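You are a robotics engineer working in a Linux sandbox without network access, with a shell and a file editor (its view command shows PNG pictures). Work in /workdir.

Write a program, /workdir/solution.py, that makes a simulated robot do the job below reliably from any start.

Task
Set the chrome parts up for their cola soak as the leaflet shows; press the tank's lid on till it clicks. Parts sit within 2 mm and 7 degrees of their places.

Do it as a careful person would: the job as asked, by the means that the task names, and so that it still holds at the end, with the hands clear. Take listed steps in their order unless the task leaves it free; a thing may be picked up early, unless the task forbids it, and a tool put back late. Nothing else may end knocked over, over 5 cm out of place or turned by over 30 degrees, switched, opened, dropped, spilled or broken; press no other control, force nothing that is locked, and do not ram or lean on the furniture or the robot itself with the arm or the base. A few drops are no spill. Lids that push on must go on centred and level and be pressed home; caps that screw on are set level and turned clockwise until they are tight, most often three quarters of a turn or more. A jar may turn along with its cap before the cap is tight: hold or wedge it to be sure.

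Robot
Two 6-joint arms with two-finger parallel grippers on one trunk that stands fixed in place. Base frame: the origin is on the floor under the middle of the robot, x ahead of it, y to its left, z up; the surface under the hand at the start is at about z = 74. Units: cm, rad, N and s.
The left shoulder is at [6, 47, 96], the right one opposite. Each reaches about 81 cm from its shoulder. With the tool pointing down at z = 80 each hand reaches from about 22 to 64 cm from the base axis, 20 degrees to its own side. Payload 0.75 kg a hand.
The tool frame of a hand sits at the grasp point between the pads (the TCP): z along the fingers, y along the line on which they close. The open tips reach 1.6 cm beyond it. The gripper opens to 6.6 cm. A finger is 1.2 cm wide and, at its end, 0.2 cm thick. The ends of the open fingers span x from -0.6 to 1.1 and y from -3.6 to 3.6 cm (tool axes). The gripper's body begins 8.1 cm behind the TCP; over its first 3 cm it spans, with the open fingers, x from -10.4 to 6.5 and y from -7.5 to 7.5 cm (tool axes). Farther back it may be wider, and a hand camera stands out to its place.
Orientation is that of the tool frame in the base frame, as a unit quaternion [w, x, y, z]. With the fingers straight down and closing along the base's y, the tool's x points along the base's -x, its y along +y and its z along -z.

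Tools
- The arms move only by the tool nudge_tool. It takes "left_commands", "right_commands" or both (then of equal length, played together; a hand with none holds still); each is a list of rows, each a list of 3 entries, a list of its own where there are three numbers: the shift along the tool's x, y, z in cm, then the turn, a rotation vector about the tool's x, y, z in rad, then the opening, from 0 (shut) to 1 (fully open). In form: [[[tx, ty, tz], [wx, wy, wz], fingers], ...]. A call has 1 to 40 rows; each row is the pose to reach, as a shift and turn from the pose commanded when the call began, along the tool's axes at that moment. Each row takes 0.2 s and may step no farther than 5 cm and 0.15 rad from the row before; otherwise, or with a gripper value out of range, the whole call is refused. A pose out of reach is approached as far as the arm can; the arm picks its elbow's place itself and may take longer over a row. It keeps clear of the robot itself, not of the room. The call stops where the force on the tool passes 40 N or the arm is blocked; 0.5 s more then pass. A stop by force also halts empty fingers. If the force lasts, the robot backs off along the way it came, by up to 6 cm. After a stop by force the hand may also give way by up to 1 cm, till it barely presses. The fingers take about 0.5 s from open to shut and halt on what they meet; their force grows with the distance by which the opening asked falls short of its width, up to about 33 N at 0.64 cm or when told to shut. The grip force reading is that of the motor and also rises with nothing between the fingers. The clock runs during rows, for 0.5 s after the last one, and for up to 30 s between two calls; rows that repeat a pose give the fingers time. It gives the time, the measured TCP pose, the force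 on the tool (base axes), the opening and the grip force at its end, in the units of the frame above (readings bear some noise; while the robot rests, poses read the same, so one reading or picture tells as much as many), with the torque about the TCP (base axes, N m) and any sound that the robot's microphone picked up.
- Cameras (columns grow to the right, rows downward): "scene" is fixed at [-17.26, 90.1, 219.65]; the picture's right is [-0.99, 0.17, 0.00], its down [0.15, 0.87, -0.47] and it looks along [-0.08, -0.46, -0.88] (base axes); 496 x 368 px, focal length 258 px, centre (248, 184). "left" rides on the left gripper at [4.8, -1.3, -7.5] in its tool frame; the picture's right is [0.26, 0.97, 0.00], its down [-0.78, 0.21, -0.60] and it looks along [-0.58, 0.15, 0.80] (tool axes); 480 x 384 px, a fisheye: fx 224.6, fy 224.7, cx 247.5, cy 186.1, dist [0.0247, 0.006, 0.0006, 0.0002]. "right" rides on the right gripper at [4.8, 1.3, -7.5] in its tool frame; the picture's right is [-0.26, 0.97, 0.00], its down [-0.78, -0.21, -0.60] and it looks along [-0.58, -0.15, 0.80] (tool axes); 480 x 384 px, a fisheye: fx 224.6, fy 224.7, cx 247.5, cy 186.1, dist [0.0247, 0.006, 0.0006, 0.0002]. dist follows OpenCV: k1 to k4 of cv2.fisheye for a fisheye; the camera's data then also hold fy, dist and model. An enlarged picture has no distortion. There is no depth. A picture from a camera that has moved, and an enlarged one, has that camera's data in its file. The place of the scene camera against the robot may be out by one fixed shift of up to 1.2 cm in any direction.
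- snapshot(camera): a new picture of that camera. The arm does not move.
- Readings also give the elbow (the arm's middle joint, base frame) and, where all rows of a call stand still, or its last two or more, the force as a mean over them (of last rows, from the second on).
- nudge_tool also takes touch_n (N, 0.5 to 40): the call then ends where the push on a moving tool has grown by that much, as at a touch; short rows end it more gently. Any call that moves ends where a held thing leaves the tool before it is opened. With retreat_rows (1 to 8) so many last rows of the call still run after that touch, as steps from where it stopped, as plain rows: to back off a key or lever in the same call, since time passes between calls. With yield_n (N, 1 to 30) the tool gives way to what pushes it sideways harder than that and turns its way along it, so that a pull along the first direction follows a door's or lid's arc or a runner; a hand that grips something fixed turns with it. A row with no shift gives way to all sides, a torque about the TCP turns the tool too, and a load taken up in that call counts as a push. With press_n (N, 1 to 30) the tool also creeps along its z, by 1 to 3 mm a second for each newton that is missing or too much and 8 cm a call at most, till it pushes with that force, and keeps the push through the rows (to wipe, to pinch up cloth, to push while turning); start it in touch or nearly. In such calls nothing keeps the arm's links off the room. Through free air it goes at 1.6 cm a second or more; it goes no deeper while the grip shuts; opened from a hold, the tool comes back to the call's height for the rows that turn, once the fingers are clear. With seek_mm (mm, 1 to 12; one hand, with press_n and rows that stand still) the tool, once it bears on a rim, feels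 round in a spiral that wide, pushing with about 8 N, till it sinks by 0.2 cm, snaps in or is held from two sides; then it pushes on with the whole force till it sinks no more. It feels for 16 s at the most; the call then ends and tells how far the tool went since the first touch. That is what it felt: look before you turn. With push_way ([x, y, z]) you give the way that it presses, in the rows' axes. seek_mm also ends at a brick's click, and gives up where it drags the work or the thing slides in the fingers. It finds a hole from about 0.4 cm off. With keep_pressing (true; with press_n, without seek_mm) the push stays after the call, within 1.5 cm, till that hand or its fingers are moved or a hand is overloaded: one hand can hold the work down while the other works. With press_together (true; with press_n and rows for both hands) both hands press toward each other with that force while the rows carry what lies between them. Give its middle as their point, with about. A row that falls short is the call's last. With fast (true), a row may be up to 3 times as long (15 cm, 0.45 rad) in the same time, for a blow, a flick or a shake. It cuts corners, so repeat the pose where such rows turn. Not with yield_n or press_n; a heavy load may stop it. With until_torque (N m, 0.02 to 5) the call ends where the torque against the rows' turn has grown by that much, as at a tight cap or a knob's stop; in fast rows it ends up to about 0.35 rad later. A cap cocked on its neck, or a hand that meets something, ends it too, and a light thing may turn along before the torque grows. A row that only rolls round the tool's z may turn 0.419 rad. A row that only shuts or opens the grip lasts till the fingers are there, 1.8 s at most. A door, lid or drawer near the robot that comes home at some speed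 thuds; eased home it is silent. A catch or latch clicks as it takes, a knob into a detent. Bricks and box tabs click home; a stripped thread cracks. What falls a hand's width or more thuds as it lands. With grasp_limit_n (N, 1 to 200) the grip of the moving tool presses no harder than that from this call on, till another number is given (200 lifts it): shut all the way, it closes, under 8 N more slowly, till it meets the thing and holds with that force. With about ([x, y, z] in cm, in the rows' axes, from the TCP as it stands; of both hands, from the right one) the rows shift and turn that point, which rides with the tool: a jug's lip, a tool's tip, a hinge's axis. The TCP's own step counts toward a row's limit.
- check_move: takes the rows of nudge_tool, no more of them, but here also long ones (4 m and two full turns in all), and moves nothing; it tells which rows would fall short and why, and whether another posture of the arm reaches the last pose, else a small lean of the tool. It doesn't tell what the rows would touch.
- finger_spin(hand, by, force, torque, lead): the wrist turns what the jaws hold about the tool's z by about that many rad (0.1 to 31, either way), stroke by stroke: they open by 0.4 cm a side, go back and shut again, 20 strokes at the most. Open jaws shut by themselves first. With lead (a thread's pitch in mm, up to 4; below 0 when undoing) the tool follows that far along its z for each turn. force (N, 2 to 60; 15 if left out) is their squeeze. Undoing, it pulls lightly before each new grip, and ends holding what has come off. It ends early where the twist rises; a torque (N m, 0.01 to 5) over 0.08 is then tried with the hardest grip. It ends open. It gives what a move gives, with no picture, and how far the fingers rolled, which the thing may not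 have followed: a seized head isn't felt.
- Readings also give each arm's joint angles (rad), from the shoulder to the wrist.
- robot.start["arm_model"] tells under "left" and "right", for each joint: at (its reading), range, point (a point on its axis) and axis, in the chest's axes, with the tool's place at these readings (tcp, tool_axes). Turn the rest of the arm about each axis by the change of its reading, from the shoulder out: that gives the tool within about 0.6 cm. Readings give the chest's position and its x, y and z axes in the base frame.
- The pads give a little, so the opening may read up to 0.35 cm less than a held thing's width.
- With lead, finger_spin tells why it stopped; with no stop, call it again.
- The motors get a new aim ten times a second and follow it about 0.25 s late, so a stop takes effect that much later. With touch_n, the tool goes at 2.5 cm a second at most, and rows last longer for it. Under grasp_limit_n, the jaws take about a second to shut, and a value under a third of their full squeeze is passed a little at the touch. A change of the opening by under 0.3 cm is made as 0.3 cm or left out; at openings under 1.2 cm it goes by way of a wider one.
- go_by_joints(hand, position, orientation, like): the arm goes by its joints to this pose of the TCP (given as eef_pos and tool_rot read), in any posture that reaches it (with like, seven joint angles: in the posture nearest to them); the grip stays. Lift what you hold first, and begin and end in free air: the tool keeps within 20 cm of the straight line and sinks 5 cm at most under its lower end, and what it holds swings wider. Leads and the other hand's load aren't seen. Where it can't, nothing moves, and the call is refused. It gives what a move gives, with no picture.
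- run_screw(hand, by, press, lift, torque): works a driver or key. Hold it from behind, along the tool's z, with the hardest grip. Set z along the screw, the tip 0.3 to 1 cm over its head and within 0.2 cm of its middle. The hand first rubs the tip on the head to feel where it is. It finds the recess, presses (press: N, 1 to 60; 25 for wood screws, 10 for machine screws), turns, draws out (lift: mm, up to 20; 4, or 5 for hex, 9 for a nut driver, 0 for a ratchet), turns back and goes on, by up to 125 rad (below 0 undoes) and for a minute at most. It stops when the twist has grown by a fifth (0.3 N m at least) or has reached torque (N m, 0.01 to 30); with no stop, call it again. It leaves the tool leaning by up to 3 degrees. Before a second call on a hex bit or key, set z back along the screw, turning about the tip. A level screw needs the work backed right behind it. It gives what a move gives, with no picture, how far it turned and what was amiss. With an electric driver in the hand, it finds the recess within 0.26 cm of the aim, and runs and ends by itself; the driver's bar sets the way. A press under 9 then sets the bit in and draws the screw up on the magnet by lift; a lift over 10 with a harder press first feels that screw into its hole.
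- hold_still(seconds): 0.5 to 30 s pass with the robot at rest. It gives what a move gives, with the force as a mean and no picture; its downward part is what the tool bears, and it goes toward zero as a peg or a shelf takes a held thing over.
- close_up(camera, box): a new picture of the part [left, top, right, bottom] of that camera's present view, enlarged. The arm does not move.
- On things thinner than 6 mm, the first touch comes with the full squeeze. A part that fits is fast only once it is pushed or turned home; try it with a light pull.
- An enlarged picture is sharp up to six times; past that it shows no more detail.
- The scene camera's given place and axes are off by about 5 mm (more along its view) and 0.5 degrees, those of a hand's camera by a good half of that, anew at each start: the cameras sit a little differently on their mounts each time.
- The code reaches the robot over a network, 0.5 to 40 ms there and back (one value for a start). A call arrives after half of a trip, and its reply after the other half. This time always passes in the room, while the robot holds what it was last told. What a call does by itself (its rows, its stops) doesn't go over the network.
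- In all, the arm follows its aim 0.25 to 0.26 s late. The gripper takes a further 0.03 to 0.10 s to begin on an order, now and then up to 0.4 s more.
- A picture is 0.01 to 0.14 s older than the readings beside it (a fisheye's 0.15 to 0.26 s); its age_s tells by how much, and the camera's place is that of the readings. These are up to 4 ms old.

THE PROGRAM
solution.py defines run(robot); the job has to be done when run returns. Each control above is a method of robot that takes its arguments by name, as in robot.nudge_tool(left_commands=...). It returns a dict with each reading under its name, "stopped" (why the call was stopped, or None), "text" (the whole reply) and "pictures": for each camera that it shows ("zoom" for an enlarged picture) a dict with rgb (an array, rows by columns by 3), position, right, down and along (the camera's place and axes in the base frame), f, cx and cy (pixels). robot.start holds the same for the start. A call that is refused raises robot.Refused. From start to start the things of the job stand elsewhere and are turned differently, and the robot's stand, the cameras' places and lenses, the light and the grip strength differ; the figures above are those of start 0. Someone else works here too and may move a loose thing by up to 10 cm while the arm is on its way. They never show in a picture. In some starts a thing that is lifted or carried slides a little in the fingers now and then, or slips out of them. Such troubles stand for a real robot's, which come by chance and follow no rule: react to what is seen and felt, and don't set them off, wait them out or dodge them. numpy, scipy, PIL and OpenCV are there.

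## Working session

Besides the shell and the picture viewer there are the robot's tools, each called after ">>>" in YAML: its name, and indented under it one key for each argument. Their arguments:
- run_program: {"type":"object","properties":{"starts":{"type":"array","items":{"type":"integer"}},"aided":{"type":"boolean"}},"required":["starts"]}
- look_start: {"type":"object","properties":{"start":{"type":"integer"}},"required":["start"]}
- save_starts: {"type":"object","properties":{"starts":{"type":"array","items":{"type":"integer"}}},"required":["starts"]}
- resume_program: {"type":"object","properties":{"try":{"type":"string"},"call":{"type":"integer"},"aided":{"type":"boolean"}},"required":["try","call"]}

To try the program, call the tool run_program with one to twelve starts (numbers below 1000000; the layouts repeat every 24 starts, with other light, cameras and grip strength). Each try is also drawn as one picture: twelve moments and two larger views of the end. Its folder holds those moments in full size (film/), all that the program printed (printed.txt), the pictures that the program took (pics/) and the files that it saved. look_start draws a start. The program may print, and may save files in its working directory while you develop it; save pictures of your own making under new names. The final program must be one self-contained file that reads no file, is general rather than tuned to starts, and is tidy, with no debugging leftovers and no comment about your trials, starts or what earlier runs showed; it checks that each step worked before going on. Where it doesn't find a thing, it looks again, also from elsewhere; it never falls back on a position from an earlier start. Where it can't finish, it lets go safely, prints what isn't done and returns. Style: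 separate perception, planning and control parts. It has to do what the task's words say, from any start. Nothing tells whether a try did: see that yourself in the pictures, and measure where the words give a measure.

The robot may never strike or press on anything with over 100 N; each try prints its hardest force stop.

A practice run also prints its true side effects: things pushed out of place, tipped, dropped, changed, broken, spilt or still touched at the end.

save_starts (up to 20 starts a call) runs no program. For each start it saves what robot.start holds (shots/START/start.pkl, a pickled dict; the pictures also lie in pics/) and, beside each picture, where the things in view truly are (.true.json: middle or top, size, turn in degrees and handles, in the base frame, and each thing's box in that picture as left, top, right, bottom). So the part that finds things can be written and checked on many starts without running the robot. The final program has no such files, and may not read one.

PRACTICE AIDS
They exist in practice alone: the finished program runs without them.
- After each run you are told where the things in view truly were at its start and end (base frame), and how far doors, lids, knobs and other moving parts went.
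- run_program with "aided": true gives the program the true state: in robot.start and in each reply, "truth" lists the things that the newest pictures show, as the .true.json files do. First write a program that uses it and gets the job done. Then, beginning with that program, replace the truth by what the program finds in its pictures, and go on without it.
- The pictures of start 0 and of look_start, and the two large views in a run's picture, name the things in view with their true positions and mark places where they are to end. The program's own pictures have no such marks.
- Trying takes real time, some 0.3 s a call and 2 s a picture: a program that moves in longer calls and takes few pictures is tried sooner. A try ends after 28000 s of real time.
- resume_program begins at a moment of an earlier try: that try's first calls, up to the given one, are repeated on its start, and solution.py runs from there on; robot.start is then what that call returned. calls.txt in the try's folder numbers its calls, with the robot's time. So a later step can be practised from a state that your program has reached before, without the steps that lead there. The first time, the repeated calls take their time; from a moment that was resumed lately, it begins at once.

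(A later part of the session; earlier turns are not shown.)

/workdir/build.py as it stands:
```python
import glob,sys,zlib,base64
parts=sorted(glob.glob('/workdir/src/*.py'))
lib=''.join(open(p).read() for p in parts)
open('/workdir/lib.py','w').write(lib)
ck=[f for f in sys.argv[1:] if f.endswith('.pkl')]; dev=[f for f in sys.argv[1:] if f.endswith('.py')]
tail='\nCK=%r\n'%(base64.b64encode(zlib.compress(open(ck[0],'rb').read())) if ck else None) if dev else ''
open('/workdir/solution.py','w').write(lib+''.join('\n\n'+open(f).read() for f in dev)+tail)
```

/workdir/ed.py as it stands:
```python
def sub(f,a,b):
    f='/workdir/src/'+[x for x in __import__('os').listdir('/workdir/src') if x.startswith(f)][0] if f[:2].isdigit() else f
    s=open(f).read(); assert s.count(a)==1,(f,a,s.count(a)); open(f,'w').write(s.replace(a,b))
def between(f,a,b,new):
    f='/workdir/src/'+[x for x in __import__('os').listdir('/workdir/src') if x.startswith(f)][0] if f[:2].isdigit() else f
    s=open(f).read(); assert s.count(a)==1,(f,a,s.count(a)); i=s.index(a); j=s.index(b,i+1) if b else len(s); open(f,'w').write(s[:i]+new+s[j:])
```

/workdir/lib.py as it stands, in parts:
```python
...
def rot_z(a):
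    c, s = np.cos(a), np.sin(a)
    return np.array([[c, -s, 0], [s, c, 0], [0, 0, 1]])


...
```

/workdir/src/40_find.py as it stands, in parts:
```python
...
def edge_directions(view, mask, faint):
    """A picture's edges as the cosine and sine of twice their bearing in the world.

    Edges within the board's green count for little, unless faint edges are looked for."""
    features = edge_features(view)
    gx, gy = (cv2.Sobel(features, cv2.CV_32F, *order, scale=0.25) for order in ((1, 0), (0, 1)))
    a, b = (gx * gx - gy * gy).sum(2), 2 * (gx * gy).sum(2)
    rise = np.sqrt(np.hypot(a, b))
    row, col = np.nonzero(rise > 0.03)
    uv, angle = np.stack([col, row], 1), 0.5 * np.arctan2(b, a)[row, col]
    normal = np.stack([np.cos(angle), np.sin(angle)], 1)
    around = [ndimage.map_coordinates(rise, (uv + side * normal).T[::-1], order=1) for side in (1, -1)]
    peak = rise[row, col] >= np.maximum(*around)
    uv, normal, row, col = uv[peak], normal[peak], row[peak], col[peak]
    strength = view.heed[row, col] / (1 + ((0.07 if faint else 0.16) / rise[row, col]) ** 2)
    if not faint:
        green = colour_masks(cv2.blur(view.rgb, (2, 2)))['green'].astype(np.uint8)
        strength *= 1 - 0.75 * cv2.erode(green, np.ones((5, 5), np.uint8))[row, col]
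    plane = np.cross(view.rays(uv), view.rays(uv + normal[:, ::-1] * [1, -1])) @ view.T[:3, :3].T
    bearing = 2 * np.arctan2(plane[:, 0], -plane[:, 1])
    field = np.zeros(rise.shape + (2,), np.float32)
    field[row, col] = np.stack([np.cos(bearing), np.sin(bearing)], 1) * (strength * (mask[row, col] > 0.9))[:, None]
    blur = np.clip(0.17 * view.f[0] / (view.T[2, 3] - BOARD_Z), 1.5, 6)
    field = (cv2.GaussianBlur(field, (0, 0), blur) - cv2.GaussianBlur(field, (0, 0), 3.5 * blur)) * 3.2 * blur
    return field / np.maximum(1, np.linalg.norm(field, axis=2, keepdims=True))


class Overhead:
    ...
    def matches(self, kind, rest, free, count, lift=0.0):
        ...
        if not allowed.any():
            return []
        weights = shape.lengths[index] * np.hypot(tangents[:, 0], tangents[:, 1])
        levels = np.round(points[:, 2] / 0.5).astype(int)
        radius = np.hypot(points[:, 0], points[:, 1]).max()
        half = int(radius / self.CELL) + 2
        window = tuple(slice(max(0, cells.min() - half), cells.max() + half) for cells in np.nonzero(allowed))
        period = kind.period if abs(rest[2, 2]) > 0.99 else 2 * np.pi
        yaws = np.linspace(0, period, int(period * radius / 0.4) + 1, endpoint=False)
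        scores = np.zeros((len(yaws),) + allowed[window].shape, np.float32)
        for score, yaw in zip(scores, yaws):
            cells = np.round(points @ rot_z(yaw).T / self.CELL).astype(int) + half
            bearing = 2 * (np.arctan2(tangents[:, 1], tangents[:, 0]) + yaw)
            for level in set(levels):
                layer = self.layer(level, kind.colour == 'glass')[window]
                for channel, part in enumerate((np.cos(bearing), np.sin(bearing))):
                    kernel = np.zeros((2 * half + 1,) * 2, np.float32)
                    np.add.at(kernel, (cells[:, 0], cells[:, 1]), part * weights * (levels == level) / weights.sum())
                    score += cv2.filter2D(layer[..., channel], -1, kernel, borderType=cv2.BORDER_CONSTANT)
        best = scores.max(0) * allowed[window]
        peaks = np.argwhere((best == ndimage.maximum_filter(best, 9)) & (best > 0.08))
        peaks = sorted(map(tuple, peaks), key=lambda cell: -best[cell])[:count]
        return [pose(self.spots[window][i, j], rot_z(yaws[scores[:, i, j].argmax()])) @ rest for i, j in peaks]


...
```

```bash
cd /workdir && cat src/50_kin.py; sed -n '/^class Calibration/,/^def anchor/p' src/55_calibrate.py
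```

```text
# ======================================================================================
# Planning: the arm's kinematics and calibration
# ======================================================================================

JOINTS = [0, 1, 3, 4, 5, 6]  # the model's third joint is fixed


class Kinematics:
    """Forward and inverse kinematics of one arm in the base frame."""

    def __init__(self, model, chest):
        points = np.array(model['point'], float)
        upper = points[3] - points[1]
        self.shoulder = points[1] + chest
        self.upper = np.linalg.norm(upper)
        self.fore = np.linalg.norm(points[5] - points[3])
        self.hand = np.linalg.norm(model['tcp'] - points[5])
        self.bend = np.arccos(upper[2] / self.upper) - model['at'][1]
        self.sign = np.sign(model['axis'][0][2])

    def chain(self, q):
        """The tool's pose, and each joint's axis and a point on it."""
        turn = rot_z(self.sign * q[0])
        elbow = self.shoulder + turn @ rot_y(q[1] + self.bend)[:, 2] * self.upper
        fore = turn @ rot_y(q[1] + q[2])
        wrist = elbow + fore[:, 2] * self.fore
        rolled = fore @ rot_z(self.sign * q[3])
        R = rolled @ rot_y(q[4]) @ rot_z(self.sign * q[5])
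        axes = np.array([self.sign * UP, turn[:, 1], turn[:, 1], self.sign * fore[:, 2], rolled[:, 1],
                         self.sign * R[:, 2]])
        return (pose(wrist + R[:, 2] * self.hand, R), axes,
                np.array([self.shoulder, self.shoulder, elbow, wrist, wrist, wrist]))

    def forward(self, q):
        return self.chain(q)[0]

    def jacobian(self, q, point=None):
        T, axes, points = self.chain(q)
        return np.hstack([np.cross(axes, (T[:3, 3] if point is None else point) - points), axes]).T

    def inverse(self, T):
        """Joint angles (elbow up, wrist bent down) for one pose or many; out of reach, the stretched arm."""
        d = T[..., :3, 3] - self.hand * T[..., :3, 2] - self.shoulder
        span, azimuth = np.linalg.norm(d, axis=-1), np.arctan2(d[..., 1], d[..., 0])
        elbow = np.arccos(np.clip((span ** 2 - self.upper ** 2 - self.fore ** 2) / (2 * self.upper * self.fore), -1, 1))
        lean = (np.arccos(d[..., 2] / span)
                - np.arctan2(self.fore * np.sin(elbow), self.upper + self.fore * np.cos(elbow)))
        ca, sa, cp, sp = np.cos(azimuth), np.sin(azimuth), np.cos(lean + elbow), np.sin(lean + elbow)
        fore = np.stack([ca * cp, sa * cp, -sp, -sa, ca, 0 * ca, ca * sp, sa * sp, cp], -1)
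        M = fore.reshape(span.shape + (3, 3)) @ T[..., :3, :3]
        return np.stack([self.sign * azimuth, lean - self.bend, elbow + self.bend,
                         self.sign * np.arctan2(M[..., 1, 2], M[..., 0, 2]), np.arccos(np.clip(M[..., 2, 2], -1, 1)),
                         self.sign * np.arctan2(M[..., 2, 1], -M[..., 2, 0])], -1)


def strain(q):
    """How near postures are to the ends of the arm's reach and to its singular poses; inf beyond them."""
    _, lift, elbow, twist, bend, roll = np.moveaxis(q, -1, 0)
    allowed = ((lift < 1.15) & (abs(elbow - 1.7) < 1.15)
               & (abs(twist) < 2.2) & (abs(bend - 1.2) < 0.9) & (abs(roll) < 2.9))
    excess = [(1.02 - elbow) / 0.26, abs(twist) / 1.5,
              (0.8 - bend) / 0.5, (bend - 1.85) / 0.25, (abs(roll) - 2.6) / 0.3]
    return np.where(allowed, (np.maximum(excess, 0) ** 2).sum(0), np.inf)


def camera_mount(side):
    """The hand camera's nominal pose in the tool frame."""
    s = 1 if side == 'left' else -1
    axes = np.array([[0.26 * s, 0.97, 0], [-0.78, 0.21 * s, -0.60], [-0.58, 0.15 * s, 0.80]]).T
    return pose((4.8, -1.3 * s, -7.5), Rotation.from_matrix(axes).as_matrix())


class Calibration:
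    """Kalman filter that turns an arm's joint readings into true poses in the world frame.

    State: lasting joint offsets, passing joint offsets, the shoulder's shift, the camera mount's error."""

    PASSING = np.array([0.4, 0.3, 0.4, 0.6, 0.5, 0.7]) * DEG

    def __init__(self, kinematics, side):
        self.kin = kinematics
        self.nominal_mount = camera_mount(side)
        self.x = np.zeros(21)
        self.P = np.diag(np.r_[np.array([1.5, 1.5, 2, 3, 3, 3.5]) * DEG, self.PASSING, 5.0, 5.0, 0.3,
                               [0.25] * 3, [0.3 * DEG] * 3] ** 2)
        self.last_q = None

    @property
    def offsets(self):
        return self.x[:6] + self.x[6:12]

    @property
    def mount(self):
        return moved(self.nominal_mount, self.x[15:])

    def tool(self, q):
        return shifted(self.kin.forward(q + self.offsets), self.x[12:15])

    def camera(self, q):
        return self.tool(q) @ self.mount

    def joints(self, T):
        """The readings at which the tool truly stands at T."""
        return self.kin.inverse(shifted(T, -self.x[12:15])) - self.offsets

    def advance(self, q):
        """Lets the passing offsets fade with the way that the joints have gone."""
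        if self.last_q is not None:
            keep = np.exp(-np.linalg.norm((q - self.last_q) * [2, 1, 1, 1, 1, 0.5]) / 1.5)
            fade = np.ones(21)
            fade[6:12] = keep
            self.x *= fade
            self.P *= np.outer(fade, fade)
            self.P[6:12, 6:12] += np.diag(self.PASSING ** 2) * (1 - keep ** 2 + 0.002)
        self.last_q = q

    def _sensitivity(self, q):
        J = self.kin.jacobian(q + self.offsets, self.camera(q)[:3, 3] - self.x[12:15])
        return np.hstack([J, J, np.eye(6)[:, :3], np.kron(np.eye(2), self.tool(q)[:3, :3])])

    def camera_spread(self, q):
        """Covariance of camera(q)."""
        H = self._sensitivity(q)
        return H @ self.P @ H.T

    def _correct(self, H, error, noise):
        gain = self.P @ H.T @ np.linalg.inv(H @ self.P @ H.T + noise)
        self.x = self.x + gain @ error
        self.P = self.P - gain @ H @ self.P
        self.P = (self.P + self.P.T) / 2

    def see_camera(self, q, T, noise):
        """Takes in a measured pose of the camera."""
        x0, P0 = self.x, self.P
        for _ in range(3):
            H = self._sensitivity(q)
            error = difference(T, self.camera(q)) + H @ (self.x - x0)
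            self.x, self.P = x0, P0
            self._correct(H, error, noise)

    def see_mount(self, mount, noise):
        """Takes in a measured pose of the camera in the tool frame."""
        self._correct(np.eye(21)[15:], difference(mount, self.mount), noise)
```

```bash
cd /workdir && python3 - <<'E'
from ed import *
between('40',"        yaws = np.linspace(0, period, int(period * radius / 0.4) + 1, endpoint=False)","            cells = np.round(points @ rot_z(yaw)",'''        best, yaws = np.zeros((2,) + allowed[window].shape)
        for yaw in np.linspace(0, period, int(period * radius / 0.4) + 1, endpoint=False):
            score = 0
''')
sub('40',"        best = scores.max(0) * allowed[window]\n","            yaws[score > best] = yaw\n            best = np.maximum(best, score * allowed[window])\n")
sub('40',"rot_z(yaws[scores[:, i, j].argmax()])","rot_z(yaws[i, j])")
sub('40',"    return field / np.maximum(1, np.linalg.norm(field, axis=2, keepdims=True))","    return (field / np.maximum(1, np.linalg.norm(field, axis=2, keepdims=True))).astype(np.float16)")
E
sed -n '/def matches/,/^class Board/p' src/40_find.py; python3 build.py && python3 m2.py runs/045_start177 & cd /workdir; sleep 3; python3 m2.py runs/045_start165; wait
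```

```text
    def matches(self, kind, rest, free, count, lift=0.0):
        """The best poses of a thing that rests in a given way, so high over the ground, among the free spots."""
        shape, rest = kind.coarse, raised(resting(kind.body, rest), lift)
        index = shape.visible(apply(inv(rest), [0.01, 0.02, 40]))
        points, tangents = apply(rest, shape.points[index]), shape.tangents[index] @ rest[:3, :3].T
        allowed = free & self.coloured(kind.colour, 0.8 * points[:, 2].max())
        if not allowed.any():
            return []
        weights = shape.lengths[index] * np.hypot(tangents[:, 0], tangents[:, 1])
        levels = np.round(points[:, 2] / 0.5).astype(int)
        radius = np.hypot(points[:, 0], points[:, 1]).max()
        half = int(radius / self.CELL) + 2
        window = tuple(slice(max(0, cells.min() - half), cells.max() + half) for cells in np.nonzero(allowed))
        period = kind.period if abs(rest[2, 2]) > 0.99 else 2 * np.pi
        best, yaws = np.zeros((2,) + allowed[window].shape)
        for yaw in np.linspace(0, period, int(period * radius / 0.4) + 1, endpoint=False):
            score = 0
            cells = np.round(points @ rot_z(yaw).T / self.CELL).astype(int) + half
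            bearing = 2 * (np.arctan2(tangents[:, 1], tangents[:, 0]) + yaw)
            for level in set(levels):
                layer = self.layer(level, kind.colour == 'glass')[window]
                for channel, part in enumerate((np.cos(bearing), np.sin(bearing))):
                    kernel = np.zeros((2 * half + 1,) * 2, np.float32)
                    np.add.at(kernel, (cells[:, 0], cells[:, 1]), part * weights * (levels == level) / weights.sum())
                    score += cv2.filter2D(layer[..., channel], -1, kernel, borderType=cv2.BORDER_CONSTANT)
            yaws[score > best] = yaw
            best = np.maximum(best, score * allowed[window])
        peaks = np.argwhere((best == ndimage.maximum_filter(best, 9)) & (best > 0.08))
        peaks = sorted(map(tuple, peaks), key=lambda cell: -best[cell])[:count]
        return [pose(self.spots[window][i, j], rot_z(yaws[i, j])) @ rest for i, j in peaks]


class Board:
710 710 [] (166, 228)
calibrate 143 MB 7.1 s 1
detect 232 MB 17.3 s 1
viewpoint 228 MB 2.8 s 19
station_costs 210 MB 1.0 s 1
free_places 276 MB 0.8 s 5
parking_places 276 MB 2.5 s 5
direct_plan 237 MB 4.7 s 15
drag_plan 211 MB 0.0 s 1
handover_plan 228 MB 1.0 s 1
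Trouble: the left arm was stopped on its way: stopped in row 9 (left hand): the held thing left the tool; the commanded pose is now the measured one
Trouble: the fingers stand at 0.0 cm and do not hold the funnel
880 880 [] (183, 245)
calibrate 144 MB 6.8 s 1
detect 245 MB 31.1 s 3
viewpoint 245 MB 3.0 s 21
station_costs 233 MB 2.0 s 2
free_places 302 MB 0.7 s 4
parking_places 302 MB 0.8 s 4
direct_plan 245 MB 2.0 s 17
drag_plan 223 MB 0.0 s 1
relocated 245 MB 2.8 s 1
```

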